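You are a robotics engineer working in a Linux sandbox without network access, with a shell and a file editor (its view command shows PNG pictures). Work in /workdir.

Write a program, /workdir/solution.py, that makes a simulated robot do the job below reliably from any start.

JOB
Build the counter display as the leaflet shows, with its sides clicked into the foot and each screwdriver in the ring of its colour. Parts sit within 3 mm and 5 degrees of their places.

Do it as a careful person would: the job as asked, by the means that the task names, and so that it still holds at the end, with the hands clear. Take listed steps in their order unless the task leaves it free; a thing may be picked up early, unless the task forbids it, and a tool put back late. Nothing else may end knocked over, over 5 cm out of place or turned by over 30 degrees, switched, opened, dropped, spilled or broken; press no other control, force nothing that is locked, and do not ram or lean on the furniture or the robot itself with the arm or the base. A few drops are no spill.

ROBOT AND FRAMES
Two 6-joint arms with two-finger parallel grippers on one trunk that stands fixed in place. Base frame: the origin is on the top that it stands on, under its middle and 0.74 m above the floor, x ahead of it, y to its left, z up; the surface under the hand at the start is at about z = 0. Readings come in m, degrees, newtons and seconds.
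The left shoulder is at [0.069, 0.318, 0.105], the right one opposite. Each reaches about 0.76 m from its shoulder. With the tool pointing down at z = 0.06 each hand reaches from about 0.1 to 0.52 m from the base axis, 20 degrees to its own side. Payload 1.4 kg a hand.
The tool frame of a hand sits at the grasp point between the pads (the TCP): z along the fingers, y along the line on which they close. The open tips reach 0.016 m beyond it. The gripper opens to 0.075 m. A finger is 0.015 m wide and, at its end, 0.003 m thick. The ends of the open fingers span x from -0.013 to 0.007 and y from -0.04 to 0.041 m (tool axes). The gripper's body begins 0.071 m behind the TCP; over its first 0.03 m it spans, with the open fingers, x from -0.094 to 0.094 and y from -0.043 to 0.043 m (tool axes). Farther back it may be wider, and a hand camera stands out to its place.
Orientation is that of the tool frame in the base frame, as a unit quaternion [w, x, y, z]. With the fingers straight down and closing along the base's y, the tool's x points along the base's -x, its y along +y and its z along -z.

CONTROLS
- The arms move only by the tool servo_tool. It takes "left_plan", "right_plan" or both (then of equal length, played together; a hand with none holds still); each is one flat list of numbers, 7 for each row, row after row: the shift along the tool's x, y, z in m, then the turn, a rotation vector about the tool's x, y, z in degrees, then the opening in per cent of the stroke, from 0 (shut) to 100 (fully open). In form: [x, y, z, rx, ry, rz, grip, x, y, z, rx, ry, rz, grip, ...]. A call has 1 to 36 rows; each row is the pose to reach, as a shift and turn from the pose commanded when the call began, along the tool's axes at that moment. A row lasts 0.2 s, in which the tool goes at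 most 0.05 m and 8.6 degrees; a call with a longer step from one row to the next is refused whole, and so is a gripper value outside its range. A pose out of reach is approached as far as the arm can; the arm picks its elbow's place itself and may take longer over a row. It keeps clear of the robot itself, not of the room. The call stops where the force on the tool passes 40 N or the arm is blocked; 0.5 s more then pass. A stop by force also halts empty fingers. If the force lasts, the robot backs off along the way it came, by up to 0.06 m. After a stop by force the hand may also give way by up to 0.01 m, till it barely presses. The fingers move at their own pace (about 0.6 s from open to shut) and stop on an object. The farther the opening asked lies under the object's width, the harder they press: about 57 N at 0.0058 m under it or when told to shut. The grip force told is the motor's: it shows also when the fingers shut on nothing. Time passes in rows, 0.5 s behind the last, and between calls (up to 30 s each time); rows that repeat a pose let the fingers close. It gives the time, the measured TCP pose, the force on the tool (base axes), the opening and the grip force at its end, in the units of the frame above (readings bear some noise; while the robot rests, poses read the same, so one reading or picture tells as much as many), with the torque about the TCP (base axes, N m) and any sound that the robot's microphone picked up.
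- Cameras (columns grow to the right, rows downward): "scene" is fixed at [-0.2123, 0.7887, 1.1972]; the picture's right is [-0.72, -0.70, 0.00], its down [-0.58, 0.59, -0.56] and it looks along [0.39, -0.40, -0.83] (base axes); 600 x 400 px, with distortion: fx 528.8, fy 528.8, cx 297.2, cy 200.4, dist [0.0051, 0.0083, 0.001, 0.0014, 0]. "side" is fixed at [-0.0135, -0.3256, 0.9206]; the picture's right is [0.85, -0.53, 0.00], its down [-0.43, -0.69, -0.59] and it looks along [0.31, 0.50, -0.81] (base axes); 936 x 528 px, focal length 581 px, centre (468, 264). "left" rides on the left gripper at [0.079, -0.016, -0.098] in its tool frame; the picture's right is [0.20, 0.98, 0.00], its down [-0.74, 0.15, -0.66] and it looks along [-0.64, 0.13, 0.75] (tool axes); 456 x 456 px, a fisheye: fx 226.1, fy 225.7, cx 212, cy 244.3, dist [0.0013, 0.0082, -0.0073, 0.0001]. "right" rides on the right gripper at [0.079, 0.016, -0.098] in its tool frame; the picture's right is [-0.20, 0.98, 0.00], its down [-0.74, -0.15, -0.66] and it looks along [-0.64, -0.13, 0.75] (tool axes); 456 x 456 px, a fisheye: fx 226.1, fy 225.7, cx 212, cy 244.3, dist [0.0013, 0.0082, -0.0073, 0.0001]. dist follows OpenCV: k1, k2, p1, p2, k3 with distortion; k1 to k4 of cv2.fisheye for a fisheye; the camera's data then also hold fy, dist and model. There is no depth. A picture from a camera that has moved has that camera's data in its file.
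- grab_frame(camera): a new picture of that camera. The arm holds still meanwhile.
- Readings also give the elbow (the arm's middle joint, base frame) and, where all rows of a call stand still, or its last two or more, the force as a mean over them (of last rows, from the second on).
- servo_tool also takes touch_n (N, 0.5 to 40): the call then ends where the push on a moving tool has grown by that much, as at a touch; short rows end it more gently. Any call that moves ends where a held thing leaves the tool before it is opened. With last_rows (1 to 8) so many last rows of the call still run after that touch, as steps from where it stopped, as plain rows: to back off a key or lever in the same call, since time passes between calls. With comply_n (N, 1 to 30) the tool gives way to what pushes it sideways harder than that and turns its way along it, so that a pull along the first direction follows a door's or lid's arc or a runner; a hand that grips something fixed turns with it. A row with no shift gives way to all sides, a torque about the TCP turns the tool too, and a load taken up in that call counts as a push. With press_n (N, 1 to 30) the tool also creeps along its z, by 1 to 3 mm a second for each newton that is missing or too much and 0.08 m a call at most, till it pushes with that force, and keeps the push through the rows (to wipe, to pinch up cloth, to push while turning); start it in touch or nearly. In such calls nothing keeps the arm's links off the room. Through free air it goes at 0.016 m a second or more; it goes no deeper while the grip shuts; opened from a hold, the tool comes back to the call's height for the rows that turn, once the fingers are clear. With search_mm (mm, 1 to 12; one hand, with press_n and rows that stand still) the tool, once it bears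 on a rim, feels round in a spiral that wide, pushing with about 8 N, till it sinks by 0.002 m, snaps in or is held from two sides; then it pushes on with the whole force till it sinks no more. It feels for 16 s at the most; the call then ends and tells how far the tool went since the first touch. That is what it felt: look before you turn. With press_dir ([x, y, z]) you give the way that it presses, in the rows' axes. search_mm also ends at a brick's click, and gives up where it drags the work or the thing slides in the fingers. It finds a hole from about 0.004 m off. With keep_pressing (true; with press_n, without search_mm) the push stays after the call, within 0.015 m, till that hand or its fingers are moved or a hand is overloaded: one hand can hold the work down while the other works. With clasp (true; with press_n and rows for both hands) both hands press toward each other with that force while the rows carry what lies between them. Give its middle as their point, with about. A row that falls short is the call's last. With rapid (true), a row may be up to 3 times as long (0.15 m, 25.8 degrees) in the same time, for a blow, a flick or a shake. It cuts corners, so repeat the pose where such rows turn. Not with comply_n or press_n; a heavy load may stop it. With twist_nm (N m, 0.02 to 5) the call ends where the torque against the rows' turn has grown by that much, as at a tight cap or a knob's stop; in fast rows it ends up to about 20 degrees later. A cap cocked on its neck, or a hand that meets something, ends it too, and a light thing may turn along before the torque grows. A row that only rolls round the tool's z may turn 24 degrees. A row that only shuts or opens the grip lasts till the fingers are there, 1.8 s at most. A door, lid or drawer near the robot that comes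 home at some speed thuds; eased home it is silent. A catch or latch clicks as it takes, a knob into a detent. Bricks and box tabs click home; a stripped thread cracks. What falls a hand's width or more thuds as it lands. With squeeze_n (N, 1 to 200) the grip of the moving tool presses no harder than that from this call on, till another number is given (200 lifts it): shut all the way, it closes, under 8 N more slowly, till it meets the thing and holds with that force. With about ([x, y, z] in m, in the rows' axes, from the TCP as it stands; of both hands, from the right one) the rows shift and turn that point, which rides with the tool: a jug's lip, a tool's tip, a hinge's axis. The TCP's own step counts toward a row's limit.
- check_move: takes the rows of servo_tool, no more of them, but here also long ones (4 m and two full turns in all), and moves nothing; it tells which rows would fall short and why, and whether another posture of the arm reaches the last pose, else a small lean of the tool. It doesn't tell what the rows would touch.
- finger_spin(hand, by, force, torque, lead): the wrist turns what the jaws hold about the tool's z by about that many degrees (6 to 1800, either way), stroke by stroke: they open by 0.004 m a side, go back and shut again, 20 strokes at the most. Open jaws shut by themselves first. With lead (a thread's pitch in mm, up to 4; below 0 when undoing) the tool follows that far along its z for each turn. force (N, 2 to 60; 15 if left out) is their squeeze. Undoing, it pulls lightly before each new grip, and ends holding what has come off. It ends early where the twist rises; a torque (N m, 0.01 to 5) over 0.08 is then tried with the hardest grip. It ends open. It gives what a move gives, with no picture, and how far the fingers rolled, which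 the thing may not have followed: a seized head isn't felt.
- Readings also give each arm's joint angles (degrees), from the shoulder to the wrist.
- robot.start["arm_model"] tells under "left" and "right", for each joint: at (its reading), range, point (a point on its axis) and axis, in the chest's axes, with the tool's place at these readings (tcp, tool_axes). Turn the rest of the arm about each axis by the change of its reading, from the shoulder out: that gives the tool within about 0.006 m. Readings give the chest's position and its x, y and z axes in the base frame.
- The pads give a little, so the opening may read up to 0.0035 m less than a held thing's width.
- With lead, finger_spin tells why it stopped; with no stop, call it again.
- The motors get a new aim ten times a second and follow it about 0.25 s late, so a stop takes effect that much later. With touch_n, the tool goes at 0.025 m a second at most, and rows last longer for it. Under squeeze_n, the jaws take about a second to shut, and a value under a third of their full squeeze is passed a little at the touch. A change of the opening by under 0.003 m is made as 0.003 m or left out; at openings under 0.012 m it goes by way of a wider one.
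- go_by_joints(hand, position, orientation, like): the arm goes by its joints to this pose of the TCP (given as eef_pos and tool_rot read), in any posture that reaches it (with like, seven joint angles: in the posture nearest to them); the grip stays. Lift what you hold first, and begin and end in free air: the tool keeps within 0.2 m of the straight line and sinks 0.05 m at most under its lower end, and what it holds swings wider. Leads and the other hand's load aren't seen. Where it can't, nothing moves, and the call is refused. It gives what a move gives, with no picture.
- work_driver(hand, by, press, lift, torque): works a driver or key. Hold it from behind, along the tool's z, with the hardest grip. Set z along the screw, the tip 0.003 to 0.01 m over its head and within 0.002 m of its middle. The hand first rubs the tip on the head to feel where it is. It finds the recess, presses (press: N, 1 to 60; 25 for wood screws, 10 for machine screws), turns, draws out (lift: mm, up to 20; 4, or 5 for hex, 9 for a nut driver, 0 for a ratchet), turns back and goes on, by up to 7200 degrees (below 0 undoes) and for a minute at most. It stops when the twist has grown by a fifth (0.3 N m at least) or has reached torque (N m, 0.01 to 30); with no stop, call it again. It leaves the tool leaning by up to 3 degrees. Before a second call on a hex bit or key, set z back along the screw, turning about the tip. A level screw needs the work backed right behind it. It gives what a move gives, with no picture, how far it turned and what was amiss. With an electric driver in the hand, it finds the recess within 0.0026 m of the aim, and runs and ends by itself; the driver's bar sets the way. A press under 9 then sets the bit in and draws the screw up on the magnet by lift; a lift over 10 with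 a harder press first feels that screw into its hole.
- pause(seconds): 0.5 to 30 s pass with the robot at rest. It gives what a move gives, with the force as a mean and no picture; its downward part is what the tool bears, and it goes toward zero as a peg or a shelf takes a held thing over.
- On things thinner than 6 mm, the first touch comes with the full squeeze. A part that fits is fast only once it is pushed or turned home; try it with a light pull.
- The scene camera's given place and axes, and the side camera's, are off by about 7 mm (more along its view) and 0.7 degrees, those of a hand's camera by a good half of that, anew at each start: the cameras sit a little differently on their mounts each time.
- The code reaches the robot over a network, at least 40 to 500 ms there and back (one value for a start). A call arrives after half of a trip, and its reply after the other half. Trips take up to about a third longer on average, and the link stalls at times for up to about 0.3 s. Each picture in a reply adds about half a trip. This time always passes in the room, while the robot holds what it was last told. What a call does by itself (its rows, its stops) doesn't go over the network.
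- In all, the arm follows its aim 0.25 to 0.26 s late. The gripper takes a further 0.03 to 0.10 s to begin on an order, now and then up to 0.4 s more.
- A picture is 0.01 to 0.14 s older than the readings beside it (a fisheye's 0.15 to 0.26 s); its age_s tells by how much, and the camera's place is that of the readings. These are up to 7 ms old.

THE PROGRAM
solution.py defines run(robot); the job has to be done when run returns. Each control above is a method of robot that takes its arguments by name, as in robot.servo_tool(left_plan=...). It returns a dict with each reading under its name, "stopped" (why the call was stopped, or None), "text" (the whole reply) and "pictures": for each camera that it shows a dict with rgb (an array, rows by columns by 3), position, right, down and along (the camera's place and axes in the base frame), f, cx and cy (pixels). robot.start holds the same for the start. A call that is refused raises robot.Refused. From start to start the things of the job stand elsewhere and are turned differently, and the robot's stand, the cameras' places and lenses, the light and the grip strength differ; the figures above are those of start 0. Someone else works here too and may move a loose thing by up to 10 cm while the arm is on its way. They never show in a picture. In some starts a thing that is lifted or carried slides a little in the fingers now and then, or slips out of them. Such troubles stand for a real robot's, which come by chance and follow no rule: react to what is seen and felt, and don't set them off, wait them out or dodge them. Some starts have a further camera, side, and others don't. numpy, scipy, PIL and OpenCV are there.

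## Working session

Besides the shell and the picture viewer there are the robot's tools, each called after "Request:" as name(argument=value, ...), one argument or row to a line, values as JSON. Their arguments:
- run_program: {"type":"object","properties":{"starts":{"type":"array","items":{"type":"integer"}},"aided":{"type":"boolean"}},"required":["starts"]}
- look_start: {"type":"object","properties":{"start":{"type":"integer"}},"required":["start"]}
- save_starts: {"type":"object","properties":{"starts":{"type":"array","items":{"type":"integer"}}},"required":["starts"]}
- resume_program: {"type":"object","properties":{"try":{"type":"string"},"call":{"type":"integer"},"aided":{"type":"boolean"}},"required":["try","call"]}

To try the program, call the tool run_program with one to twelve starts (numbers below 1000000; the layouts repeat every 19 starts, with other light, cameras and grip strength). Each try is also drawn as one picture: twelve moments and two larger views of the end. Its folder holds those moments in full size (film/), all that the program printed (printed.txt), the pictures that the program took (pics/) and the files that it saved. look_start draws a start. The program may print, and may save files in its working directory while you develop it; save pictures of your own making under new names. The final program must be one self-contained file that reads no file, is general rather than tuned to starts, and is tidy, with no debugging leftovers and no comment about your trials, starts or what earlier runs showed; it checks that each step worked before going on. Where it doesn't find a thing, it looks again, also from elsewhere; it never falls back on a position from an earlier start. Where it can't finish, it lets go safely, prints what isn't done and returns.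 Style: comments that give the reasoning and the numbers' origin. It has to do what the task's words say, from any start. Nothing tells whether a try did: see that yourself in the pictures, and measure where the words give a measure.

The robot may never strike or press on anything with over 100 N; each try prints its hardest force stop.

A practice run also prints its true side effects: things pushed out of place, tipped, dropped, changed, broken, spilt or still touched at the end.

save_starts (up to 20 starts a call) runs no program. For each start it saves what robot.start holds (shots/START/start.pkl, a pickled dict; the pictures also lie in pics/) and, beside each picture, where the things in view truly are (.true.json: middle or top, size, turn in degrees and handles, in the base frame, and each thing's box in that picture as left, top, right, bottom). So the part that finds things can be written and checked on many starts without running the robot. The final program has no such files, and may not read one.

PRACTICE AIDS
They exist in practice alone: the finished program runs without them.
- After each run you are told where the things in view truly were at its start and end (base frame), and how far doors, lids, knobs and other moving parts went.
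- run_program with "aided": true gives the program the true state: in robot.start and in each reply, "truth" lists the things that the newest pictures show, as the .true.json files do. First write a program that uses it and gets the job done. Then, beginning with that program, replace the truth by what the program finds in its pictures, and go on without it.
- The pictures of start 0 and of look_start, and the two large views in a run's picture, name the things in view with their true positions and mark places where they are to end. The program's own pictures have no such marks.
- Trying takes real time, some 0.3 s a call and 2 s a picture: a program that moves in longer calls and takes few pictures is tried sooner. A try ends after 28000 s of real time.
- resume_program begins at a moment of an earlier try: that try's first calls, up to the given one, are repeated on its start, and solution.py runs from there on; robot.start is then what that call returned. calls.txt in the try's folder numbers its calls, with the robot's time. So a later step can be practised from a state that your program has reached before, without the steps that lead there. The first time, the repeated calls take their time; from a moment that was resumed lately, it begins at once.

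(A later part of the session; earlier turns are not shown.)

```bash
cd /workdir && cat src/a_geometry.py src/b_shapes.py
```

```text
import cv2
import numpy as np
from scipy.sparse.csgraph import dijkstra
from scipy.spatial.transform import Rotation

MM = 0.001
HANDS = ("left", "right")


class Trouble(Exception):
    """A step did not work out; the text says what was seen or felt."""


# ---------------------------------------------------------------------------------------------
# Poses (4 x 4, m and degrees; most helpers also take stacks of them)
# ---------------------------------------------------------------------------------------------

def turn(axis, degrees):
    """Pose that turns about axis 0, 1 or 2."""
    angle = np.radians(degrees)
    i, j = (axis + 1) % 3, (axis + 2) % 3
    out = np.zeros(np.shape(angle) + (4, 4))
    out[..., 3, 3] = out[..., axis, axis] = 1
    out[..., i, i] = out[..., j, j] = np.cos(angle)
    out[..., j, i] = np.sin(angle)
    out[..., i, j] = -np.sin(angle)
    return out


def shift(x=0.0, y=0.0, z=0.0):
    offset = np.stack(np.broadcast_arrays(x, y, z), -1)
    out = np.zeros(offset.shape[:-1] + (4, 4)) + np.eye(4)
    out[..., :3, 3] = offset
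    return out


def inverse(pose):
    return np.linalg.inv(pose)


def carry(pose, points):
    """The points (n x 3) moved by the pose or by each pose of a stack."""
    return np.asarray(points, float) @ np.swapaxes(pose[..., :3, :3], -1, -2) + (
        pose[..., None, :3, 3] if np.ndim(points) > 1 else pose[..., :3, 3])


def from_step(step):
    """Pose from six numbers: shift (m) and rotation vector (rad)."""
    step = np.asarray(step, float)
    out = shift(step[..., 0], step[..., 1], step[..., 2])
    out[..., :3, :3] = Rotation.from_rotvec(step[..., 3:]).as_matrix()
    return out


def to_step(pose):
    return np.concatenate([pose[..., :3, 3], Rotation.from_matrix(pose[..., :3, :3]).as_rotvec()], -1)


def gap(a, b):
    """How far two poses lie apart: m and degrees."""
    step = to_step(inverse(a) @ b)
    return np.linalg.norm(step[..., :3], axis=-1), np.degrees(np.linalg.norm(step[..., 3:], axis=-1))


def between(a, b, shares):
    """Poses on the straight way from a to b."""
    return a @ from_step(np.multiply.outer(shares, to_step(inverse(a) @ b)))


def adjoint(pose):
    """Takes a small step (see from_step) in the pose's own axes to one in the outer axes."""
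    out = np.zeros((6, 6))
    out[:3, :3] = out[3:, 3:] = pose[:3, :3]
    out[:3, 3:] = np.cross(pose[:3, 3], pose[:3, :3].T).T
    return out


def spread(mm, degrees):
    """Standard deviations of a step; each argument is one number or three."""
    return np.r_[np.broadcast_to(mm, 3) * MM, np.radians(np.broadcast_to(degrees, 3))]


def heading(direction):
    return np.degrees(np.arctan2(direction[..., 1], direction[..., 0]))


def wrap(degrees):
    return (degrees + 180) % 360 - 180


def unit(vectors):
    return vectors / np.maximum(np.linalg.norm(vectors, axis=-1, keepdims=True), 1e-12)


def ramp(x, zero, one):
    return np.clip((x - zero) / (one - zero), 0, 1)


def box_distance(local, half):
    beyond = np.abs(local) - half
    return np.linalg.norm(np.maximum(beyond, 0), axis=-1) + np.minimum(beyond.max(-1), 0)


def grid(*axes):
    """All combinations of the given values, one flat array for each argument."""
    return [a.ravel() for a in np.meshgrid(*axes, indexing="ij")]


# ---------------------------------------------------------------------------------------------
# Kinematics. Lengths and ranges are those of robot.start["arm_model"] with its joints put upright.
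# Joints: base yaw, shoulder, elbow, wrist pitch, wrist yaw, roll, in the same sense for both arms.
# ---------------------------------------------------------------------------------------------

SHOULDER_OUT, UPPER_ARM, FOREARM, FOREARM_RISE, WRIST = 0.02, 0.264, 0.245, 0.06, 0.074
WRIST_TO_TCP = shift(0.044, 0, 0.1663)
DOWN = turn(1, 180)
JOINT_LOW = np.array([-148.0, -88, 2, -88, -88, -118])
JOINT_HIGH = np.array([148.0, 118, 175, 88, 88, 118])


def link_poses(base, q):
    """Poses of turret, upper arm, forearm, wrist and tool."""
    turret = base @ turn(2, q[..., 0])
    upper = turret @ shift(SHOULDER_OUT) @ turn(1, q[..., 1])
    fore = upper @ shift(z=UPPER_ARM) @ turn(1, q[..., 2] - 90)
    wrist = fore @ shift(FOREARM, 0, FOREARM_RISE) @ turn(1, q[..., 3] - 90)
    tool = wrist @ shift(z=-WRIST) @ turn(0, -q[..., 4]) @ DOWN @ turn(2, q[..., 5]) @ WRIST_TO_TCP
    return turret, upper, fore, wrist, tool


def joint_axes(base, q):
    """The steps of the tool in base axes (see from_step) for one radian of each joint: 6 x 6."""
    turret, upper, fore, wrist, tool = link_poses(base, q)
    centre = wrist @ shift(z=-WRIST)
    frames = [(turret, 2, 1), (upper, 1, 1), (fore, 1, 1), (wrist, 1, 1), (centre, 0, -1),
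              (tool @ inverse(WRIST_TO_TCP), 2, 1)]
    return np.stack([sign * adjoint(frame)[:, 3 + axis] for frame, axis, sign in frames], 1)


def weight_torques(q):
    """Rough torques (N m) of the arm's own weight on its joints; only their trend matters."""
    shoulder, fore, pitch = np.radians(np.moveaxis(np.cumsum(q[..., 1:4], -1), -1, 0))
    yaw, roll = np.radians(q[..., 4]), np.radians(q[..., 5])
    on_pitch = np.sin(pitch) * (0.8 + 0.45 * np.cos(yaw))
    on_elbow = on_pitch + 4.0 * np.sin(fore) - 1.1 * np.cos(fore)
    return np.stack([0 * yaw, on_elbow + 7.2 * np.sin(shoulder), on_elbow, on_pitch, 0.45 * np.cos(pitch) * np.sin(yaw),
                     -0.07 * np.sin(pitch) * np.sin(roll)], -1)


def solve_joints(base, tool):
    """Joint angles (elbow up) for a tool pose, and the degrees left to the nearest limit."""
    tool = inverse(base) @ tool
    centre = (tool @ inverse(WRIST_TO_TCP))[..., :3, 3]
    yaw = heading(centre)
    along = (turn(2, -yaw) @ tool)[..., :3, 2]
    wrist_yaw = -np.degrees(np.arcsin(np.clip(along[..., 1], -1, 1)))
    pitch = (np.arctan2(along[..., 0], along[..., 2]) + 0.5) % (2 * np.pi) - 0.5
    radius = np.hypot(centre[..., 0], centre[..., 1])
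    out = radius - SHOULDER_OUT - WRIST * np.sin(pitch)
    up = centre[..., 2] - WRIST * np.cos(pitch)
    fore = np.hypot(FOREARM, FOREARM_RISE)
    cosine = (out ** 2 + up ** 2 - UPPER_ARM ** 2 - fore ** 2) / (2 * UPPER_ARM * fore)
    bend = np.arccos(np.clip(cosine, -1, 1))
    shoulder = np.degrees(np.arctan2(out, up) - np.arctan2(fore * np.sin(bend), UPPER_ARM + fore * np.cos(bend)))
    elbow = np.degrees(bend + np.arctan2(FOREARM_RISE, FOREARM))
    pitch = np.degrees(pitch)
    rest = inverse(turn(2, yaw) @ turn(1, pitch - 180) @ turn(0, -wrist_yaw) @ DOWN) @ tool
    q = np.stack([yaw, shoulder, elbow, pitch - shoulder - elbow, wrist_yaw, heading(rest[..., :3, 0])], -1)
    return q, np.where(cosine < 1, joint_room(q), -1.0)


def joint_room(q):
    """Degrees to the nearest limit. Postures near the singular ones (elbow stretched, wrist turned
    square, wrist over the base axis) count as limits: small tool moves need wide joint moves there."""
    room = np.minimum(q - JOINT_LOW, JOINT_HIGH - q).min(-1)
    shoulder, fore, pitch = np.radians(np.moveaxis(np.cumsum(q[..., 1:4], -1), -1, 0))
    radius = (SHOULDER_OUT + UPPER_ARM * np.sin(shoulder) + FOREARM * np.sin(fore)
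              - FOREARM_RISE * np.cos(fore) + WRIST * np.sin(pitch))
    return np.minimum.reduce([room, (q[..., 2] - 25) / 2, 78 - np.abs(q[..., 4]), (radius - 0.09) * 300])


# ---------------------------------------------------------------------------------------------
# Shapes, in mm. Outer sizes are the parts' own; details were measured in rectified close-ups.
# ---------------------------------------------------------------------------------------------

PURPLE, WOOD, RED, BLUE, YELLOW, GREEN, ORANGE, STEEL, BLACK, PAPER = range(10)
# Kinds of edge: between two faces, round a dark opening, between two colours on one face, and one
# that is always seen against the background.
RIM, OPENING, PRINT, OUTLINE = range(4)


class Shape:
    """What the cameras and the planner know of a thing."""

    def __init__(self):
        self.edges = np.zeros((0, 15))   # point, tangent, the normals of both faces, colour, kind, slack
        self.probes = np.zeros((0, 5))   # point, colour, +1 where that colour must be and -1 where not
        self.boxes = np.zeros((0, 2, 3))  # middle, half size
        self.shrink = 0.6 * MM           # the boxes hide the thing's own edges only this far inside
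        self.proof = 0.7                 # the share of its edges that a picture must bear out
        self.stances = [(np.eye(4), spread(0.1, 0.05))]   # how it may rest, and how exactly

    def edge(self, a, b, normal, other, colour, kind=RIM, spacing=4.0, slack=1.0):
        """Samples along a straight edge. For an opening or a print, `other` points away from the colour."""
        a, b = np.asarray(a, float), np.asarray(b, float)
        length = np.linalg.norm(b - a)
        count = max(1, int(length / spacing))
        points = a + np.outer(np.linspace(0, 1, count + 2)[1:-1], b - a)
        rest = np.r_[(b - a) / length, unit(np.asarray(normal, float)), unit(np.asarray(other, float)), colour, kind, slack]
        self.edges = np.vstack([self.edges, np.c_[points * MM, np.tile(rest, (count, 1))]])

    def outline(self, corners, normal, colour, kind, spacing=4.0, hole=False):
        """A closed line on a face, anticlockwise about its normal; the colour lies outside a hole."""
        corners = np.asarray(corners, float)
        for a, b in zip(corners, np.roll(corners, -1, 0)):
            self.edge(a, b, normal, np.cross(b - a, normal) * (-1 if hole else 1), colour, kind, spacing)

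    def prism(self, corners, depth, colour, spacing=4.0):
        """A flat part: corners of one face, anticlockwise about `depth`, which leads to the other."""
        corners, depth = np.asarray(corners, float), np.asarray(depth, float)
        outward = unit(np.cross(np.roll(corners, -1, 0) - corners, depth))
        for k, (a, b) in enumerate(zip(corners, np.roll(corners, -1, 0))):
            if np.linalg.norm(b - a) > 4:
                self.edge(a, b, -depth, outward[k], colour, spacing=spacing)
                self.edge(a + depth, b + depth, depth, outward[k], colour, spacing=spacing)
            if np.cross(outward[k - 1], outward[k]) @ depth > 0:
                self.edge(a, a + depth, outward[k - 1], outward[k], colour, spacing=min(spacing, 3.0))

    def loft(self, profile, sides, colour, spacing=3.0):
        """A faceted round part about z from (z, radius) pairs, with corners on the y axis."""
        angles = np.radians(90 + 360 * np.arange(sides) / sides)
        spokes = np.c_[np.cos(angles), np.sin(angles), np.zeros(sides)]
        rings = [spokes * radius + [0, 0, z] for z, radius in profile]
        for low, high in zip(rings, rings[1:]):
            faces = np.cross(np.roll(low, -1, 0) - low, high - low)
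            for k in range(sides):
                self.edge(low[k], high[k], faces[k - 1], faces[k], colour, spacing=spacing)
        return rings

    def box(self, low, high):
        low, high = np.array(low) * MM, np.array(high) * MM
        self.boxes = np.concatenate([self.boxes, [[(low + high) / 2, np.abs(high - low) / 2]]])

    def probe(self, x, y, z, colour, sign=1):
        points = np.stack(grid(x, y, z), -1) * MM
        self.probes = np.vstack([self.probes, np.c_[points, np.tile([colour, sign], (len(points), 1))]])

    def skin(self, spacing=0.012):
        """Points all over the boxes, for the planner."""
        out = []
        for middle, half in self.boxes:
            axes = [np.linspace(-h, h, int(2 * h / spacing) + 2) for h in half]
            points = np.stack(grid(*axes), -1)
            out.append(middle + points[(np.abs(points) > half - 1e-6).sum(1) >= 2])
        return np.vstack(out)


def rectangle(half_x, half_y, z, y=0.0):
    return [(-half_x, y - half_y, z), (half_x, y - half_y, z), (half_x, y + half_y, z), (-half_x, y + half_y, z)]


def circle(radius, y, z, sides):
    """A polygon whose sides touch the circle at their middles, where the samples lie."""
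    angles = np.linspace(0, 2 * np.pi, sides, endpoint=False)
    radius = radius / np.cos(np.pi / sides)
    return np.c_[radius * np.cos(angles), y + radius * np.sin(angles), np.full(sides, z)]


def board(half_x, half_y, height, colour, spacing):
    shape = Shape()
    shape.prism(rectangle(half_x, half_y, 0), (0, 0, height), colour, spacing)
    shape.box((-half_x, -half_y, 0), (half_x, half_y, height))
    return shape


# The display's axes: x to its back, y to the left as seen from the front, z up.
SIDE_Y, FOOT_TOP, RAIL_TOP, REST_TOP = 110, 26, 14, 25
TAB_DEPTH, TENON_HEIGHT, POST_TOP, FORK_X, FORK_BOTTOM = 19, 16, 170, 51, 136
STEPS = {"three-hole rail": (12, 96), "two-hole rail": (-38, 48)}   # tenon's x, step's height on the side
# Ring colours and their y, as in the leaflet's view from above.
RINGS = {"three-hole rail": {RED: 72, BLUE: 0, YELLOW: -72}, "two-hole rail": {GREEN: 36, ORANGE: -36}}
DRIVERS = {"yellow driver": YELLOW, "blue driver": BLUE, "red driver": RED,   # in the leaflet's order
           "orange driver": ORANGE, "green driver": GREEN}
# The rest's slots, as the poses of what stands in them.
IN_REST = {"first side": shift(-0.04, 0.07, REST_TOP * MM), "second side": shift(-0.04, 0, REST_TOP * MM),
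           "sign": shift(0, -0.07, 0.005) @ turn(2, 90)}


def foot_shape():
    shape = board(66, 130, FOOT_TOP, PURPLE, 5)
    for y in (-SIDE_Y, SIDE_Y):
        shape.outline(rectangle(35.3, 4.9, FOOT_TOP, y), (0, 0, 1), PURPLE, OPENING, 2.5, hole=True)
    shape.probe(np.linspace(-58, 58, 5), [-123, -90, -45, 0, 45, 90, 123], FOOT_TOP, PURPLE)
    shape.probe([-80, 80], np.linspace(-120, 120, 7), FOOT_TOP / 2, PURPLE, -1)
    shape.probe(np.linspace(-55, 55, 4), [-144, 144], FOOT_TOP / 2, PURPLE, -1)
    return shape


def rail_shape(rings):
    shape = board(20, 128, RAIL_TOP, WOOD, 4)
    for y in (-SIDE_Y, SIDE_Y):
        shape.outline(rectangle(10.3, 4.9, RAIL_TOP, y), (0, 0, 1), WOOD, OPENING, 2.5, hole=True)
    for colour, y in rings.items():
        shape.outline(circle(18, y, RAIL_TOP, 28), (0, 0, 1), colour, PRINT)
        shape.outline(circle(5.5, y, RAIL_TOP, 8), (0, 0, 1), colour, PRINT, hole=True)
        shape.probe([-9, 9], [y - 9, y + 9], RAIL_TOP, colour)
        shape.probe([-12, 12], y, RAIL_TOP, colour)
        shape.probe(0, [y - 12, y + 12], RAIL_TOP, colour)
        shape.probe([-12, 12], [y - 25, y + 25], RAIL_TOP, WOOD)
    shape.probe([-14, 14], [-122, -100, 100, 122], RAIL_TOP, WOOD)
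    shape.probe([-32, 32], np.linspace(-120, 120, 7), RAIL_TOP / 2, WOOD, -1)
    shape.probe(0, [-140, 140], RAIL_TOP / 2, WOOD, -1)
    return shape


def side_shape():
    """The origin lies midway between the shoulders that sit on the foot."""
    def tenon(x, z):
        top = z + TENON_HEIGHT
        return [(x - 10, z), (x - 10, top - 2), (x - 8, top), (x + 8, top), (x + 10, top - 2), (x + 10, z)]

    profile = [(-62, 0), (-62, 48), *tenon(*STEPS["two-hole rail"]), (-14, 48), (-14, 96),
               *tenon(*STEPS["three-hole rail"]), (40, 96), (40, POST_TOP), (46, POST_TOP), (48, POST_TOP - 3),
               (48, FORK_BOTTOM), (54, FORK_BOTTOM), (54, POST_TOP - 3), (56, POST_TOP), (62, POST_TOP), (62, 0),
               (35, 0), (35, 3 - TAB_DEPTH), (32, -TAB_DEPTH), (-32, -TAB_DEPTH), (-35, 3 - TAB_DEPTH), (-35, 0)]
    shape = Shape()
    shape.stances = [(shift(z=REST_TOP * MM), spread(0.7, (2.5, 0.5, 0)))]   # it can lean in its slot
    shape.prism([(x, -4.5, z) for x, z in profile], (0, 9, 0), WOOD, 3.5)
    for x0, x1, z0, z1 in [(-35, 35, -TAB_DEPTH, 0), (-62, 62, 0, 48), (-14, 62, 48, 96), (-48, -28, 48, 64),
                           (2, 22, 96, 112), (40, 62, 96, POST_TOP)]:
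        shape.box((x0, -4.5, z0), (x1, 4.5, z1))
    shape.probe([-56, -30, 0, 30, 56], 0, [8, 40], WOOD)
    shape.probe([-7, 25, 56], 0, [65, 90], WOOD)
    shape.probe([46, 56], 0, [110, 130], WOOD)
    shape.probe([44, 58], 0, [150, 165], WOOD)
    shape.probe(-38, 0, 57, WOOD)
    shape.probe(12, 0, 105, WOOD)
    for x, z in [(-72, 35), (-60, 62), (-38, 78), (-26, 90), (-10, 110), (12, 126), (28, 140), (28, 165),
                 (51, 182), (73, 165), (73, 130), (73, 95), (73, 60)]:
        shape.probe(x, 0, z, WOOD, -1)
    return shape


def sign_shape():
    """The origin lies at the middle of the lower edge. Both faces bear the same print."""
    shape = board(2.5, 130, 110, PURPLE, 5)
    shape.stances = [(shift(z=5 * MM), spread(0.7, (0.3, 2.5, 0)))]
    shape.probe(0, np.linspace(-118, 118, 7), [22, 98], PURPLE)
    shape.probe(0, [-118, 118], [47, 72], PURPLE)
    shape.probe(0, np.linspace(-118, 118, 7), 120, PURPLE, -1)
    shape.probe(0, [-140, 140], [30, 60, 95], PURPLE, -1)
    return shape


def rest_shape():
    shape = board(138, 88, REST_TOP, WOOD, 6)
    shape.probe(np.linspace(-128, 128, 6), [-40, 35, 80], REST_TOP, WOOD)
    shape.probe([-152, 152], np.linspace(-75, 75, 4), 12, WOOD, -1)
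    shape.probe(np.linspace(-120, 120, 5), [-102, 102], 12, WOOD, -1)
    return shape


def driver_shape(colour, stubby):
    """z runs from the handle's front face toward its butt; lying on a flat, x is up."""
    if stubby:
        handle, butt, shaft, blade, radius = [(0, 10), (5, 14.4), (9, 14.4), (18, 11.5), (29, 14.4), (39, 14.4), (50, 11)], 56, 40, 13, 3.0
    else:
        handle, butt, shaft, blade, radius = [(0, 9.5), (6, 14.4), (12, 14.4), (30, 11), (52, 14.4), (93, 14.4)], 100, 100, 12, 2.75
    shape = Shape()
    shape.shaft, shape.butt, shape.shrink = shaft * MM, butt * MM, 5 * MM
    shape.stances = [(shift(z=12.5 * MM) @ turn(1, -90), spread(0.3, (2, 0.5, 0)))]
    rings = shape.loft(handle, 6, colour)
    for k in range(6):
        for ring, inner, kind in ((rings[0], rings[1], RIM), (rings[-1], rings[-2], PRINT)):
            along = ring[k] - ring[k - 1]
            face = np.cross(along, (inner[k] - ring[k]) * (1 if kind == RIM else -1))
            shape.edge(ring[k - 1], ring[k], face, (0, 0, -1 if kind == RIM else 1), colour, kind, 3)
    shape.loft([(blade - shaft, radius), (0, radius)], 12, STEEL, 4)
    shape.loft([(1 - shaft, radius - 0.8), (blade - shaft, radius - 0.4)], 12, BLACK, 2)
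    shape.box((-12.5, -14.4, 0), (12.5, 14.4, butt))
    shape.box((-radius, -radius, -shaft), (radius, radius, 0))
    for z in np.linspace(6, butt - 13, 6):
        shape.probe(0, [-7, 7], z, colour)
        shape.probe(0, [-22, 22], z, colour, -1)
    shape.probe(0, [-7, 7], [-14, butt + 8], colour, -1)
    return shape


LEAFLET_LEAN = 26.8   # an A3 sheet (297 mm) that stands 265 mm high


def leaflet_shape():
    """The origin lies at the middle of the lower edge, z up the sheet, x into it."""
    shape = Shape()
    shape.outline([(0, 210, 1), (0, -210, 1), (0, -210, 297), (0, 210, 297)], (-1, 0, 0), PAPER, PRINT, 8)
    shape.stances = [(turn(1, LEAFLET_LEAN), spread(1, (0.2, 1, 0)))]
    shape.proof = 0.45   # it hardly stands out from the wall
    shape.box((0, -210, 0), (3, 210, 297))
    shape.probe(0, [-195, -10, 20, 195], [8, 40, 80], PAPER)
    shape.probe(0, np.linspace(-190, 190, 7), -14, PAPER, -1)
    shape.probe(0, [-224, 224], [10, 40], PAPER, -1)
    shape.probe(0, np.linspace(-155, -45, 5), 76, PURPLE)
    shape.probe(0, [-150, -50], 30, WOOD)
    shape.probe(0, np.linspace(-155, -45, 5), [7, 105], PURPLE, -1)
    return shape


def finger_shape(width):
    """The outlines of both fingers in the tool's axes, measured in the hand cameras' pictures."""
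    corners = np.array([(-53.6, 2.5, -40.4), (-17.8, 0.06, -0.85), (-4.2, 0, 14.4), (7, 0, 14.3),
                        (6.8, 2.76, 13.9), (7.2, 7.3, -13.1), (7.3, 22.4, -49.5)])
    outward = [(0, -1, 0), (0, -1, 0), (0, -1, 1), (0, 0, 1), (0, 1, 0), (0, 1, 0)]
    shape = Shape()
    for mirror in ([1, 1, 1], [1, -1, 1]):
        line = (corners + [0, width / MM / 2, 0]) * mirror
        for a, b, away in zip(line, line[1:], outward):
            shape.edge(a, b, (0, 0, 0), np.multiply(away, mirror), BLACK, OUTLINE, 3)
    return shape


def arm_boxes(width):
    """What hides things from a camera: boxes round each link of link_poses."""
    turret, upper, fore, wrist, tool = [Shape() for _ in range(5)]
    turret.box((-45, -45, -105), (55, 45, 35))
    upper.box((-38, -45, -30), (38, 45, 300))
    fore.box((-35, -40, -35), (275, 40, 95))
    wrist.box((-35, -35, -105), (105, 35, 35))
    tool.box((-95, -57, -92), (8, 57, -60))
    tool.box((-95, -32, -210), (-10, 32, -92))
    for side in (-1, 1):
        for back, thick, low, high in [(-18, 6, 0, 16), (-32, 9, -15, 0), (-46, 16, -30, -15),
                                       (-60, 22, -45, -30), (-88, 28, -62, -45)]:
            tool.box((back, side * width / MM / 2, low), (8.5, side * (width / MM / 2 + thick), high))
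    return [link.boxes for link in (turret, upper, fore, wrist, tool)]


def arm_spheres(width):
    """Spheres (middle and radius, m) that fill the upper arm, forearm, wrist and hand."""
    upper = [(0, 0, z, 42) for z in (150, 210, 264)]
    fore = [(40, 0, 40, 38), *((x, 0, 60, 34) for x in (90, 130, 170, 210, 245))]
    wrist = [(0, 0, -40, 30), (0, 0, -74, 32), (45, 0, -74, 32), (75, 0, -74, 32)]
    hand = [(x, y, -82, 15) for x in (-80, -56, -32, -8) for y in (-30, -10, 10, 30)]
    hand += [(-44, 0, z, 30) for z in (-110, -135, -160)] + [(-80, 0, -103, 20)]
    hand += [(x, 0, -126, 13) for x in (0, 20, 40, 60)]
    for side in (-1, 1):
        for z, back, thick in [(13.5, -6, 4), (7, -12, 4.5), (0, -18, 5.2), (-8, -25, 6.6), (-17, -33, 9),
                               (-27, -42, 13), (-39, -53, 18), (-52, -70, 23), (-63, -94, 22)]:
            hand += [(x, side * (width / MM + thick) / 2, z, thick / 2)
                     for x in np.linspace(back + thick / 2, 7.5 - thick / 2, 4)]
    return [np.array(spheres) * MM for spheres in (upper, fore, wrist, hand)]
```

```bash
cd /workdir && sed -n 1,310p src/c_vision.py
```

```text
# ---------------------------------------------------------------------------------------------
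# Pictures
# ---------------------------------------------------------------------------------------------

# ln(red / green) and ln(blue / green) of each material once the table is made grey, the share of
# that which is left where the surface shines, and the scatter.
COLOURS = {PURPLE: (0.95, 0.62, 0.4, 0.16), WOOD: (0.27, -0.45, 0.65, 0.1), RED: (1.4, -0.3, 0.55, 0.2),
           BLUE: (-0.55, 0.72, 0.5, 0.17), YELLOW: (0.22, -1.8, 0.55, 0.17), GREEN: (-0.9, -0.68, 0.55, 0.18),
           ORANGE: (0.75, -0.85, 0.7, 0.13), PAPER: (0.05, -0.08, 0.0, 0.1)}


def chroma(rgb):
    logs = np.log(rgb + 3)   # the 3 counts keep the grain of dark pixels from looking like colour
    return logs[..., ::2] - logs[..., 1:2]


def sample(image, pixels):
    """Interpolated values at pixels (rows x columns x 2)."""
    return cv2.remap(image, pixels.astype(np.float32), None, cv2.INTER_LINEAR, borderMode=cv2.BORDER_REPLICATE)


def hidden(eye, points, boxes):
    """Which points lie behind one of the boxes (a stack of poses, and half sizes)."""
    poses, half = boxes
    local = inverse(poses)
    start = carry(local, eye)[:, None].astype(np.float32)
    way = carry(local, points).astype(np.float32) - start
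    way[way == 0] = 1e-9
    middle, reach = -start / way, np.abs(half[:, None].astype(np.float32) / way)
    enter, leave = (middle - reach).max(-1), (middle + reach).min(-1)
    return ((enter < leave) & (enter < 1) & (enter > 0)).any(0)


class Picture:
    def __init__(self, camera, data):
        self.camera, self.data = camera, data
        self.fisheye = data.get("model") == "fisheye"
        self.rgb = data["rgb"].astype(np.float32)
        self.tones = np.sqrt(self.rgb)   # evens out the grain between light and dark
        self.maps = {}

    def pixels(self, local):
        """Where points in the camera's axes are drawn."""
        data, k = self.data, self.data.get("dist", np.zeros(5))
        x, y, z = np.moveaxis(local, -1, 0)
        if self.fisheye:
            radius = np.hypot(x, y) + 1e-12
            angle = np.minimum(np.arctan2(radius, z), 1.4)
            scale = angle * np.polyval([*k[3::-1], 1], angle * angle) / radius
            x, y = x * scale, y * scale
        else:
            x, y = np.clip([x, y] / np.maximum(z, 1e-3), -2, 2)
            square = x * x + y * y
            scale = np.polyval([k[4], k[1], k[0], 1], square)
            x, y = (x * scale + 2 * k[2] * x * y + k[3] * (square + 2 * x * x),
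                    y * scale + 2 * k[3] * x * y + k[2] * (square + 2 * y * y))
        return np.stack([data["f"] * x + data["cx"], data.get("fy", data["f"]) * y + data["cy"]], -1)

    def within(self, pixels, margin=3):
        size = np.array(self.rgb.shape[1::-1])
        inside = ((pixels > margin) & (pixels < size - 1 - margin)).all(-1)
        if self.fisheye:   # the corners beyond the lens's circle are black
            inside &= np.linalg.norm(pixels - size / 2, axis=-1) < 0.52 * size[0] - margin
        return inside

    def balance(self, eye):
        """Takes the colour cast off: the table, gathered over this camera's pictures, is grey."""
        table = np.stack(grid(np.arange(0.05, 0.5, 0.02), np.arange(-0.4, 0.5, 0.02), 0.0), -1)
        pixels = self.pixels(carry(inverse(eye), table))
        smooth = cv2.GaussianBlur(self.rgb, (0, 0), 0.6)
        seen = sample(smooth, pixels[None])[0][self.within(pixels)]
        greys = chroma(seen)[(np.abs(chroma(seen)).max(-1) < 0.25) & (seen.min(-1) > 55)]
        self.camera.greys = np.vstack([self.camera.greys, greys])[:3000]
        self.chroma = chroma(smooth) - np.median(self.camera.greys, 0).astype(np.float32)
        self.light = smooth.max(-1)

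    def likeness(self, colour):
        """How well each pixel fits the material: 0 to 1."""
        if colour not in self.maps:
            grey = ramp(np.abs(self.chroma).max(-1), 0.45, 0.25)
            if colour == BLACK:
                value = grey * ramp(self.light, 90, 60)
            elif colour == STEEL:
                value = grey
            else:
                a, b, faded, scatter = COLOURS[colour]
                share = np.clip(self.chroma @ np.float32([a, b]) / (a * a + b * b), faded, 1.3)
                miss = np.hypot(self.chroma[..., 0] - share * a, self.chroma[..., 1] - share * b)
                value = ramp(miss, 1.6 * scatter, 0.7 * scatter)
                if colour == PAPER:
                    value = value * ramp(self.light / np.median(self.light[self.light > 55]), 1.05, 1.3)
            self.maps[colour] = value.astype(np.float32)
        return self.maps[colour]

    def probe(self, shape, poses, eye, boxes):
        """For each pose of a stack: how much of the shape's colours the picture shows (-1 to 1),
        and the share of its probes that are in view."""
        pixels = self.pixels(carry(inverse(eye) @ poses, shape.probes[:, :3]))
        seen = self.within(pixels) & (sample(self.blocked(eye, boxes), pixels) < 0.5)
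        total, share = np.zeros((2, len(poses)))
        colours, signs = shape.probes[:, 3:].T
        wanted = np.unique(colours[signs > 0])
        for colour in wanted:
            values = sample(self.likeness(int(colour)), pixels)
            inner, outer = (colours == colour) & (signs > 0), (colours == colour) & (signs < 0)
            total += ((2 * values - 1) * seen)[:, inner].mean(1)
            share += seen[:, inner].mean(1)
            if outer.any():
                total -= (values * seen)[:, outer].mean(1)
        return total / len(wanted), share / len(wanted)

    def blocked(self, eye, boxes):
        """A mask of what the arms cover."""
        if "arms" not in self.maps:
            mask = np.zeros(self.rgb.shape[:2], np.float32)
            spread = np.stack(grid(*[np.linspace(-1, 1, 4)] * 3), -1)
            for pose, half in zip(*boxes):
                local = carry(inverse(eye) @ pose, spread * half)
                if (local[:, 2] > 0.02).sum() > 8:
                    cv2.fillConvexPoly(mask, cv2.convexHull(self.pixels(local[local[:, 2] > 0.02]).astype(np.int32)), 1)
            self.maps["arms"] = mask
        return self.maps["arms"]

    def trace(self, pixels, normals, reach, colours, kinds):
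        """Looks along each normal, `reach` pixels either way, for the edge that is expected there.
        Gives how far out it lies and how clear it is (0 to 1)."""
        steps = np.arange(-np.ceil(reach.max()) - 3, np.ceil(reach.max()) + 3.1, 0.5)
        lines = pixels[:, None] + steps[:, None] * normals[:, None]
        along = (normals[:, ::-1] * [1, -1])[:, None]
        tones = sum(sample(self.tones, lines + k * along) for k in (-0.8, 0, 0.8)) / 3
        change = cv2.GaussianBlur(tones[:, 2:] - tones[:, :-2], (5, 1), 1.0)[:, 4:-4]
        contrast = np.linalg.norm(change, axis=-1)
        like = np.zeros(lines.shape[:2], np.float32)
        for colour in np.unique(colours):
            like[colours == colour] = sample(self.likeness(int(colour)), lines[colours == colour])
        inner = np.maximum(like[:, 2:-8], like[:, :-10] * 0.8)
        outer = np.minimum(like[:, 8:-2], like[:, 10:])
        kind, darker = kinds[:, None], change.sum(-1) < 0
        fits = np.select([kind == RIM, kind == OPENING, colours[:, None] == STEEL],
                         [0.7 * np.maximum(inner, outer) * (0.4 + 0.6 * np.minimum(inner, outer)), inner * darker, 0.7],
                         inner * (1 - 0.55 * outer))
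        peak = np.zeros_like(fits, bool)
        peak[:, 1:-1] = (contrast[:, 1:-1] >= contrast[:, :-2]) & (contrast[:, 1:-1] > contrast[:, 2:])
        steps = steps[5:-5]
        clear = peak * fits * ramp(contrast, 0.12, 0.4) * (0.6 + 0.4 * ramp(contrast, 0.4, 2.0))
        clear = clear * (np.abs(steps) <= reach[:, None])
        best = np.clip((clear * np.exp(-0.7 * (steps / reach[:, None]) ** 2)).argmax(1), 1, len(steps) - 2)
        rows = np.arange(len(best))
        before, at, after = (contrast[rows, best + k] for k in (-1, 0, 1))
        fine = np.clip(0.5 * (before - after) / np.minimum(before - 2 * at + after, -1e-6), -0.5, 0.5)
        return steps[best] + 0.5 * fine, clear[rows, best]


# ---------------------------------------------------------------------------------------------
# What is known of the room. One Kalman filter holds the things, the cameras and the arms' own
# errors, so that each picture of any thing also tells where the hand truly is.
# ---------------------------------------------------------------------------------------------

SLOP = spread(1.2, 0.3)   # how far a hand lies from where the model of its arm's errors puts it


class Node:
    """A camera or a thing: its pose in its parent's axes (or the base's), known only roughly."""

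    def __init__(self, world, name, parent=None, pose=None, shape=None, sigma=np.zeros(6)):
        self.world, self.name, self.parent, self.pose, self.shape = world, name, parent, pose, shape
        self.span = world.allot(self, sigma)
        self.greys = np.zeros((1, 2))
        self.lost = None   # where it last was, while it is missing

    def place(self):
        own = self.pose @ from_step(self.world.trial[self.span][:6])
        return self.parent.place() @ own if self.parent else own

    def slope(self):
        """The node's step in base axes for each of the filter's unknowns."""
        out = self.parent.slope() if self.parent else np.zeros((6, len(self.world.trial)))
        out[:, self.span] += adjoint(self.place())
        return out

    def commit(self):
        if self.pose is not None:
            self.pose = self.pose @ from_step(self.world.trial[self.span][:6])

    def loosen(self, sigma, about=np.eye(4)):
        """Allows for an unseen move about a frame given in the node's axes."""
        span, root = slice(self.span.start, self.span.start + 6), adjoint(about) * sigma
        self.world.cover[span, span] += root @ root.T

    def reset(self, parent, pose, sigma):
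        self.parent, self.pose, self.lost = parent, pose, None
        self.world.cover[self.span] = self.world.cover[:, self.span] = 0
        self.loosen(sigma)

    def attach(self, parent):
        """Gives the node another parent; its place and what is known of it stay."""
        place, change = self.place(), np.eye(len(self.world.trial))
        change[self.span] = adjoint(inverse(place)) @ (self.slope() - (parent.slope() if parent else 0))
        self.world.cover = change @ self.world.cover @ change.T
        self.parent, self.pose = parent, inverse(parent.place()) @ place if parent else place

    def turn_over(self, symmetry):
        """Swaps the pose for one that looks the same."""
        change = np.eye(len(self.world.trial))
        change[self.span, self.span] = adjoint(inverse(symmetry))
        self.pose, self.world.cover = self.pose @ symmetry, change @ self.world.cover @ change.T

    def settle(self, stance, sigma):
        """Takes it as measured that the thing rests in this stance: at that height and level."""
        self.attach(None)
        world, frame = self.world, self.place() @ inverse(stance)
        level = shift(*frame[:2, 3]) @ turn(2, heading(frame[:3, 0]))
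        rows = (adjoint(inverse(level)) @ self.slope())[2:5] / sigma[2:5, None]
        gain = np.linalg.solve(rows @ world.cover @ rows.T + np.eye(3), rows @ world.cover).T
        world.trial = -gain @ (to_step(inverse(level) @ frame)[2:5] / sigma[2:5])
        world.commit(world.cover - gain @ rows @ world.cover)

    def lose(self):
        self.lost, self.parent, self.pose = self.place(), None, None

    def root(self):
        return self.parent.root() if self.parent else self

    def rides(self, other):
        return self is other or (self.parent is not None and self.parent.rides(other))


class Arm(Node):
    """The tool's true pose. Behind a small leftover step (the node's own pose), the unknowns are
    each joint's zero error, each joint's sag per N m, and a step of the whole arm."""

    def __init__(self, world, hand, start):
        sigma = np.r_[SLOP, np.radians([1, 1, 1, 3, 3, 3]), np.radians([0, 0.1, 0.2, 0.6, 0.6, 0.6]), spread(5, 0.5)]
        super().__init__(world, hand, None, np.eye(4), None, sigma)
        self.errors = np.r_[np.zeros(6), np.radians([0, 0.05, 0.15, 0.4, 0.6, 0.6]), np.zeros(6)]
        self.base = shift(0.06, 0.3 if hand == "left" else -0.3, 0.1051)
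        # Pointing down, the tips are off by millimetres though the angles are off by degrees: the
        # arm's step largely undoes the zero errors there.
        usual = self.base @ shift(0.3, 0, -0.05) @ DOWN
        axes, tie = joint_axes(self.base, solve_joints(self.base, usual)[0]), np.eye(len(sigma))
        tie[18:21, 6:12] = -(axes[:3] + np.cross(axes[3:].T, usual[:3, 3]).T)
        world.cover[self.span, self.span] = (tie * sigma) @ (tie * sigma).T
        self.read_joints = None
        self.note(start)
        self.aim = self.read
        self.told_mount = inverse(self.read) @ camera_pose(start["pictures"][hand])
        self.camera = Node(world, hand, self, self.told_mount, sigma=spread(3, 0.3))

    def note(self, reply):
        w, x, y, z = reply[self.name + "_tool_rot"]
        read = shift(*reply[self.name + "_eef_pos"])
        read[:3, :3] = Rotation.from_quat([x, y, z, w]).as_matrix()
        self.width = reply[self.name + "_width"]
        self.follow(read)

    def follow(self, read):
        """Takes a new reading. The farther the joints went, the less of the leftover step stays."""
        joints = solve_joints(self.base, read)[0]
        if self.read_joints is not None:
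            self.slacken(np.exp(-np.linalg.norm(joints - self.read_joints) / 40))
        self.read, self.read_joints = read, joints

    def slacken(self, keep):
        own = slice(self.span.start, self.span.start + 6)
        self.pose = from_step(keep * to_step(self.pose))
        self.world.cover[own] *= keep
        self.world.cover[:, own] *= keep
        self.loosen(SLOP * np.sqrt(1 - keep ** 2))

    def truth(self, read_joints):
        """The arm's true base and joint angles for read ones."""
        zero, sag, step = (self.errors + self.world.trial[self.span][6:]).reshape(3, 6)
        return self.base @ from_step(step), read_joints + np.degrees(zero + sag * weight_torques(read_joints))

    def links(self, read_joints):
        *links, tool = link_poses(*self.truth(read_joints))
        return [*links, tool @ super().place()]

    def place(self):
        return self.links(self.read_joints)[-1]

    def solve(self, tool):
        """The joint readings at which the tool truly has this pose, and their room to the limits."""
        true, room = solve_joints(self.truth(self.read_joints)[0], tool @ inverse(self.pose))
        read = true
        for _ in range(2):
            read = read + true - self.truth(read)[1]
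        return read, np.minimum(room, joint_room(read))

    def slope(self):
        base, joints = self.truth(self.read_joints)
        axes, out = joint_axes(base, joints), np.zeros((6, len(self.world.trial)))
        out[:, self.span] = np.c_[adjoint(self.place()), axes, axes * weight_torques(self.read_joints), adjoint(base)]
        return out

    def commit(self):
        super().commit()
        self.errors = self.errors + self.world.trial[self.span][6:]

    def boxes(self, joints=None):
        links = self.links(self.read_joints if joints is None else joints)
        return gather([(pose, boxes, 0) for pose, boxes in zip(links, arm_boxes(self.width))])


def camera_pose(data):
    out = shift(*data["position"])
    out[:3, :3] = Rotation.from_matrix(np.c_[data["right"], data["down"], data["along"]]).as_matrix()
    return out
```

```bash
cd /workdir && sed -n 311,605p src/c_vision.py
```

```text
def gather(items):
    """Poses and half sizes of all boxes, from (pose, boxes, shrink) triples."""
    return (np.concatenate([pose @ shift(*boxes[:, 0].T) for pose, boxes, _ in items]),
            np.concatenate([np.maximum(boxes[:, 1] - shrink, 1e-5) for _, boxes, shrink in items]))


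def join(*boxes):
    return tuple(np.concatenate(part) for part in zip(*boxes))


class Sight:
    """The edges of one thing that a picture should show, and how the picture bears them out."""

    def __init__(self, picture, thing, shape, eye, boxes):
        self.picture, self.thing = picture, thing
        relative = inverse(eye) @ thing.place()
        edges = shape.edges
        toward = unit(inverse(relative)[:3, 3] - edges[:, :3])
        first, second = (edges[:, 6:9] * toward).sum(1), (edges[:, 9:12] * toward).sum(1)
        kinds, rim = edges[:, 13].copy(), edges[:, 13] == RIM
        outline = rim & (first * second < 0)
        crease = rim & (np.minimum(first, second) > 0.15) & ((edges[:, 6:9] * edges[:, 9:12]).sum(1) < 0.3)
        kinds[outline] = OUTLINE
        keep = (kinds == OUTLINE) | crease | (~rim & (first > 0.2))
        # Round a hole the colour lies outside, so `away` always leads off the colour.
        away = edges[:, 9:12] + edges[:, 6:9] * rim[:, None] * np.where(outline, 1, -1)[:, None]
        local = carry(relative, edges[:, :3])
        pixels = picture.pixels(local)
        tangent = (picture.pixels(local + 1e-4 * edges[:, 3:6] @ relative[:3, :3].T) - pixels) / 1e-4
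        length = np.linalg.norm(tangent, axis=1)
        facing = keep.sum()
        keep &= picture.within(pixels, 5) & (local[:, 2] > 0.01) & (length > 1e-3)
        if boxes is not None and keep.any():
            keep[keep] = ~hidden(eye[:3, 3], carry(eye, local[keep]), boxes)
        normals = unit(tangent[:, ::-1] * [1, -1])
        side = picture.pixels(local + 1e-4 * away @ relative[:3, :3].T) - pixels
        self.normals = (normals * np.sign((normals * side).sum(1))[:, None])[keep]
        self.points, self.colours, self.kinds = edges[keep, :3], edges[keep, 12], kinds[keep]
        # Samples closer than about 4 pixels share their grain, so together they count as one.
        self.worth = np.minimum(length[keep] * 3.5 * MM / 4, 1)
        self.share, self.support = keep.sum() / max(facing, 1), 0.0

    def project(self, eye):
        """Pixels, and their shift along the normals for a step of the thing in base axes."""
        points = carry(self.thing.place(), self.points)
        local = carry(inverse(eye), points)
        pixels = self.picture.pixels(local)
        moved = self.picture.pixels(local + 1e-5 * eye[:3, None, :3])
        gradient = ((moved - pixels) * self.normals).sum(-1).T / 1e-5
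        return pixels, np.c_[gradient, np.cross(points, gradient)]

    def measure(self, eye, cover, limit):
        pixels, rows = self.project(eye)
        self.reach = np.clip(2.5 * np.sqrt(((rows @ cover) * rows).sum(1) + 0.6), 2, limit)
        offsets, self.clear = self.picture.trace(pixels, self.normals, self.reach, self.colours, self.kinds)
        self.found = pixels + offsets[:, None] * self.normals
        self.support = (self.worth * (np.abs(offsets) < 1.2) * (self.clear > 0.2)).sum() / self.worth.sum()

    def equations(self, eye):
        """Six equations of unit noise for the thing's step against the camera."""
        pixels, rows = self.project(eye)
        miss = ((self.found - pixels) * self.normals).sum(1)
        noise = self.reach / 4
        weights = self.worth * self.clear / (noise ** 2 + miss ** 2)
        weights = weights / (1 + (weights * noise ** 2).sum() / 150)   # errors of the shape don't average out
        reduced = np.linalg.qr(np.vstack([np.c_[rows, miss] * np.sqrt(weights)[:, None], np.zeros((7, 7))]), "r")
        return reduced[:6, :6], reduced[:6, 6]


class World:
    def __init__(self, start):
        self.nodes, self.trial, self.cover = [], np.zeros(0), np.zeros((0, 0))
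        self.rng = np.random.default_rng(0)
        self.breadth = (0.0, 0.0)   # the y of the job's outermost things
        self.arms = {hand: Arm(self, hand, start) for hand in HANDS}
        # The fixed cameras are off by about 7 mm, more along their view, and 0.7 degrees.
        self.cameras = {name: self.arms[name].camera if name in HANDS else
                        Node(self, name, None, camera_pose(data), sigma=spread((6, 6, 10), 0.6))
                        for name, data in start["pictures"].items()}
        shapes = {"foot": foot_shape(), "rest": rest_shape(), "leaflet": leaflet_shape(), "sign": sign_shape()}
        shapes.update(dict.fromkeys(("first side", "second side"), side_shape()))
        shapes.update({name: rail_shape(rings) for name, rings in RINGS.items()})
        shapes.update({name: driver_shape(colour, colour in RINGS["two-hole rail"]) for name, colour in DRIVERS.items()})
        self.things = {name: Node(self, name, shape=shape) for name, shape in shapes.items()}

    def allot(self, node, sigma):
        span = slice(len(self.trial), len(self.trial) + len(sigma))
        self.nodes.append(node)
        self.trial = np.zeros(span.stop)
        self.cover = np.pad(self.cover, (0, len(sigma)))
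        self.cover[span, span] = np.diag(sigma ** 2)
        return span

    def known(self):
        return [thing for thing in self.things.values() if thing.root().pose is not None]

    def boxes(self):
        return gather([(thing.place(), thing.shape.boxes, thing.shape.shrink) for thing in self.known()])

    def arm_boxes(self):
        return join(*(arm.boxes() for arm in self.arms.values()))

    def picture(self, name, data):
        if name in self.arms:
            self.arms[name].follow(camera_pose(data) @ inverse(self.arms[name].told_mount))
        picture = Picture(self.cameras[name], data)
        picture.balance(picture.camera.place())
        return picture

    def commit(self, cover):
        for node in self.nodes:
            node.commit()
        self.trial, self.cover = np.zeros(len(self.trial)), (cover + cover.T) / 2

    def save(self):
        return [dict(vars(node)) for node in self.nodes], self.cover.copy()

    def restore(self, saved):
        for node, fields in zip(self.nodes, saved[0]):
            vars(node).update(fields)
        self.trial, self.cover = np.zeros(len(self.trial)), saved[1].copy()

    def sights(self, picture, things):
        eye = picture.camera.place()
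        boxes = join(self.arm_boxes(), self.boxes()) if things else None
        sights = [Sight(picture, thing, thing.shape, eye, boxes) for thing in things]
        return [sight for sight in sights if sight.worth.sum() > 6]

    def fit(self, picture, choose, limits):
        """Moves the trial state till the edges agree, with ever shorter searches. `choose` gives the
        sights for the present state. Gives them and the new covariance; commit makes both last."""
        camera, cover, sights = picture.camera, self.cover, []
        for k, limit in enumerate(limits):
            sights = choose() if k % 2 == 0 else sights
            if not sights:
                break
            slopes = [sight.thing.slope() - camera.slope() for sight in sights]
            eye = camera.place()
            for sight, slope in zip(sights, slopes):
                sight.measure(eye, slope @ (0.5 ** (2 * k) * self.cover + cover) @ slope.T / (1 + (k == 0)), limit)
            for _ in range(2):
                eye = camera.place()
                rows, misses = zip(*(sight.equations(eye) for sight in sights))
                rows = np.vstack([row @ slope for row, slope in zip(rows, slopes)])
                gain = np.linalg.solve(rows @ self.cover @ rows.T + np.eye(len(rows)), rows @ self.cover).T
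                self.trial = gain @ (np.concatenate(misses) + rows @ self.trial)
            cover = self.cover - gain @ rows @ self.cover
        return sights, cover

    def fit_fingers(self, picture):
        """The open fingers show how the camera sits on the hand."""
        arm = picture.camera.parent
        shape = finger_shape(arm.width)
        _, cover = self.fit(picture, lambda: [Sight(picture, arm, shape, picture.camera.place(), None)],
                            (14, 9, 6, 4, 3, 2, 2))
        self.commit(cover)

    def blur(self, picture, things):
        """By about how many pixels the things as a whole may be off in the picture."""
        eye = picture.camera.place()
        middle = np.mean([thing.place()[:3, 3] for thing in things], 0)
        slope = adjoint(shift(*-middle)) @ (np.mean([thing.slope() for thing in things], 0) - picture.camera.slope())
        off = np.sqrt(np.trace(slope[:3] @ self.cover @ slope[:3].T))
        return picture.data["f"] * off / max(np.linalg.norm(middle - eye[:3, 3]), 0.2)

    def aim(self, picture, things):
        """Where edges could be mixed up, first tries many poses of the camera against the things' colours."""
        camera, boxes = picture.camera, self.arm_boxes()
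        places = [thing.place() for thing in things]
        slope = adjoint(inverse(camera.place())) @ (camera.slope() - np.mean([t.slope() for t in things], 0))
        prior = slope @ self.cover @ slope.T + np.diag(spread(0.1, 0.01) ** 2)
        eye, mean, cover = camera.place(), np.zeros(6), 2 * prior
        for count in (1500, 500, 300, 300):
            steps = self.rng.multivariate_normal(mean, cover, count, method="cholesky")
            change = eye @ inverse(eye @ from_step(steps))
            score = -0.01 * (steps @ np.linalg.inv(prior) * steps).sum(1)
            for thing, place in zip(things, places):
                value, seen = picture.probe(thing.shape, change @ place, eye, boxes)
                score += value + seen
            best = steps[np.argsort(-score)[:15]]
            mean, cover = best.mean(0), np.cov(best.T) + 0.1 * cover
        self.trial = self.cover @ slope.T @ np.linalg.solve(prior, mean)

    def guess(self, picture, shape, stance, low, high):
        """Where on the table, between two corners, the picture's colours fit a shape that rests in
        this stance. Gives the best few poses with their scores."""
        eye, boxes, rng = picture.camera.place(), self.arm_boxes(), self.rng
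        inner = shape.probes[shape.probes[:, 4] > 0]
        places = []
        for probe in rng.choice(inner, 12):
            point = carry(stance, probe[:3])
            spots = np.c_[rng.uniform(np.subtract(low, 0.1), np.add(high, 0.1), (30000, 2)), np.full(30000, point[2])]
            pixels = picture.pixels(carry(inverse(eye), spots))
            spots = spots[picture.within(pixels) & (sample(picture.likeness(int(probe[3])), pixels[None])[0] > 0.5)]
            if len(spots):
                yaws = rng.uniform(-180, 180, 900)
                places.append(np.c_[(rng.choice(spots, 900) - carry(turn(2, yaws), point))[:, :2], yaws])
        if not places:
            return []

        def poses(rows):
            return shift(rows[:, 0], rows[:, 1]) @ turn(2, rows[:, 2]) @ stance

        def score(rows):
            value, seen = picture.probe(shape, poses(rows), eye, boxes)
            return np.where(((rows[:, :2] > low) & (rows[:, :2] < high)).all(1), value / (seen + 0.25), -1)

        places = np.vstack(places)
        scores, starts = score(places), []
        for _ in range(12):
            starts.append(places[scores.argmax()])
            apart = places - starts[-1]
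            scores[(np.hypot(*apart[:, :2].T) < 0.025) & (np.abs(wrap(apart[:, 2])) < 20)] = -2
        best = np.array(starts)
        for scale in (1, 0.6, 0.35, 0.2):
            tries = best[:, None] + rng.normal(size=(len(best), 100, 3)) * np.multiply([0.009, 0.009, 6], scale)
            order = np.argsort(-score(tries.reshape(-1, 3)).reshape(len(best), -1), 1)[:, :5, None]
            best = np.take_along_axis(tries, order, 1).mean(1)
        scores, found = score(best), []
        for k in np.argsort(-scores):
            if scores[k] > max(0.25, 0.75 * scores.max()) and all(
                    np.hypot(*(best[k] - best[j])[:2]) > 0.008 or abs(wrap(best[k, 2] - best[j, 2])) > 8 for j in found):
                found.append(k)
        return [(poses(best[[k]])[0], scores[k]) for k in found[:4]]

    def find(self, picture, thing, low, high, mark=0):
        """Looks for a thing that rests on the table or in the rest. It counts as found where its
        colours fit and most of its edges are there. Gives the new mark, if that beats the old one."""
        camera, before = picture.camera, self.save()
        best, last = before, thing.lost if thing.pose is None else thing.place()
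        for stance, sigma in thing.shape.stances:
            for pose, score in self.guess(picture, thing.shape, stance, low, high):
                if self.taken(thing, pose):
                    continue
                if thing.name in ("foot", "rest") and last is not None and pose[:3, 0] @ last[:3, 0] < 0:
                    pose = pose @ turn(2, 180)   # they look alike from both ends
                # The guess shares the camera's error, which may be far more than its own.
                thing.reset(camera, inverse(camera.place()) @ pose, np.zeros(6))
                thing.loosen(spread((5, 5, 10), (3, 3, 4)), inverse(stance))
                thing.settle(stance, sigma)
                sights, cover = self.fit(picture, lambda: self.sights(picture, [thing]), (8, 6, 4, 3, 2, 2))
                self.commit(cover)
                if sights and sights[0].support > thing.shape.proof:
                    new = score + sights[0].support * (0.5 + 0.5 * sights[0].share)
                    best, mark = (self.save(), new) if new > mark else (best, mark)
                self.restore(before)
        self.restore(best)
        return mark

    def find_near(self, picture, thing, sight):
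        """Checks whether a thing on the table fits better somewhere near by, where someone may have put it."""
        place, mark = thing.place(), 0
        if sight:
            value, seen = picture.probe(thing.shape, place[None], picture.camera.place(), self.arm_boxes())
            mark = value[0] / (seen[0] + 0.25) + sight.support * (0.5 + 0.5 * sight.share)
        mark = max(mark + 0.2, 0.9)
        return self.find(picture, thing, place[:2, 3] - 0.14, place[:2, 3] + 0.14, mark) > mark

    def refit(self, picture, thing, sigma, about=np.eye(4)):
        """For a thing that may have moved farther than its edges are searched for: starts from many
        poses and keeps the one that the picture bears out best. Gives its support."""
        before = self.save()
        best, mark, support = before, 0, 0
        for k in range(14):
            thing.pose = thing.pose @ about @ from_step(self.rng.normal(size=6) * sigma * min(k / 5, 1.3)) @ inverse(about)
            thing.loosen(sigma / 2, about)
            sights, cover = self.fit(picture, lambda: self.sights(picture, [thing]), (10, 7, 5, 3, 2, 2))
            self.commit(cover)
            if sights and sights[0].support ** 3 * sights[0].worth.sum() > 1.1 * mark:
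                best, mark, support = self.save(), sights[0].support ** 3 * sights[0].worth.sum(), sights[0].support
            self.restore(before)
        self.restore(best if support > 0.55 else before)
        return support

    def taken(self, thing, pose):
        """Whether the thing would lie inside another one there."""
        middle = carry(pose, thing.shape.boxes[:, 0].mean(0))
        return any((box_distance(carry(inverse(other.place()), middle) - other.shape.boxes[:, 0], other.shape.boxes[:, 1])
                    < 0.003).any() for other in self.known() if not other.rides(thing))

    def find_in_rest(self, picture):
        """The rest looks alike from both ends; what stands in it tells which is which."""
        rest, before = self.things["rest"], self.save()
        parts, best, mark = [self.things[name] for name in IN_REST], before, 0.7
        for flip in (0, 180):
            rest.turn_over(turn(2, flip))
            for part in parts:
                part.reset(rest, IN_REST[part.name], np.maximum(part.shape.stances[0][1], spread(0.7, 0.4)))
            sights, cover = self.fit(picture, lambda: self.sights(picture, [rest, *parts]), (6, 4, 3, 3, 2, 2))
            self.commit(cover)
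            supports = [sight.support for sight in sights if sight.thing in parts and sight.worth.sum() > 20]
            if len(supports) == len(parts) and np.mean(supports) > mark:
                best, mark = self.save(), np.mean(supports)
            self.restore(before)
        self.restore(best)
```

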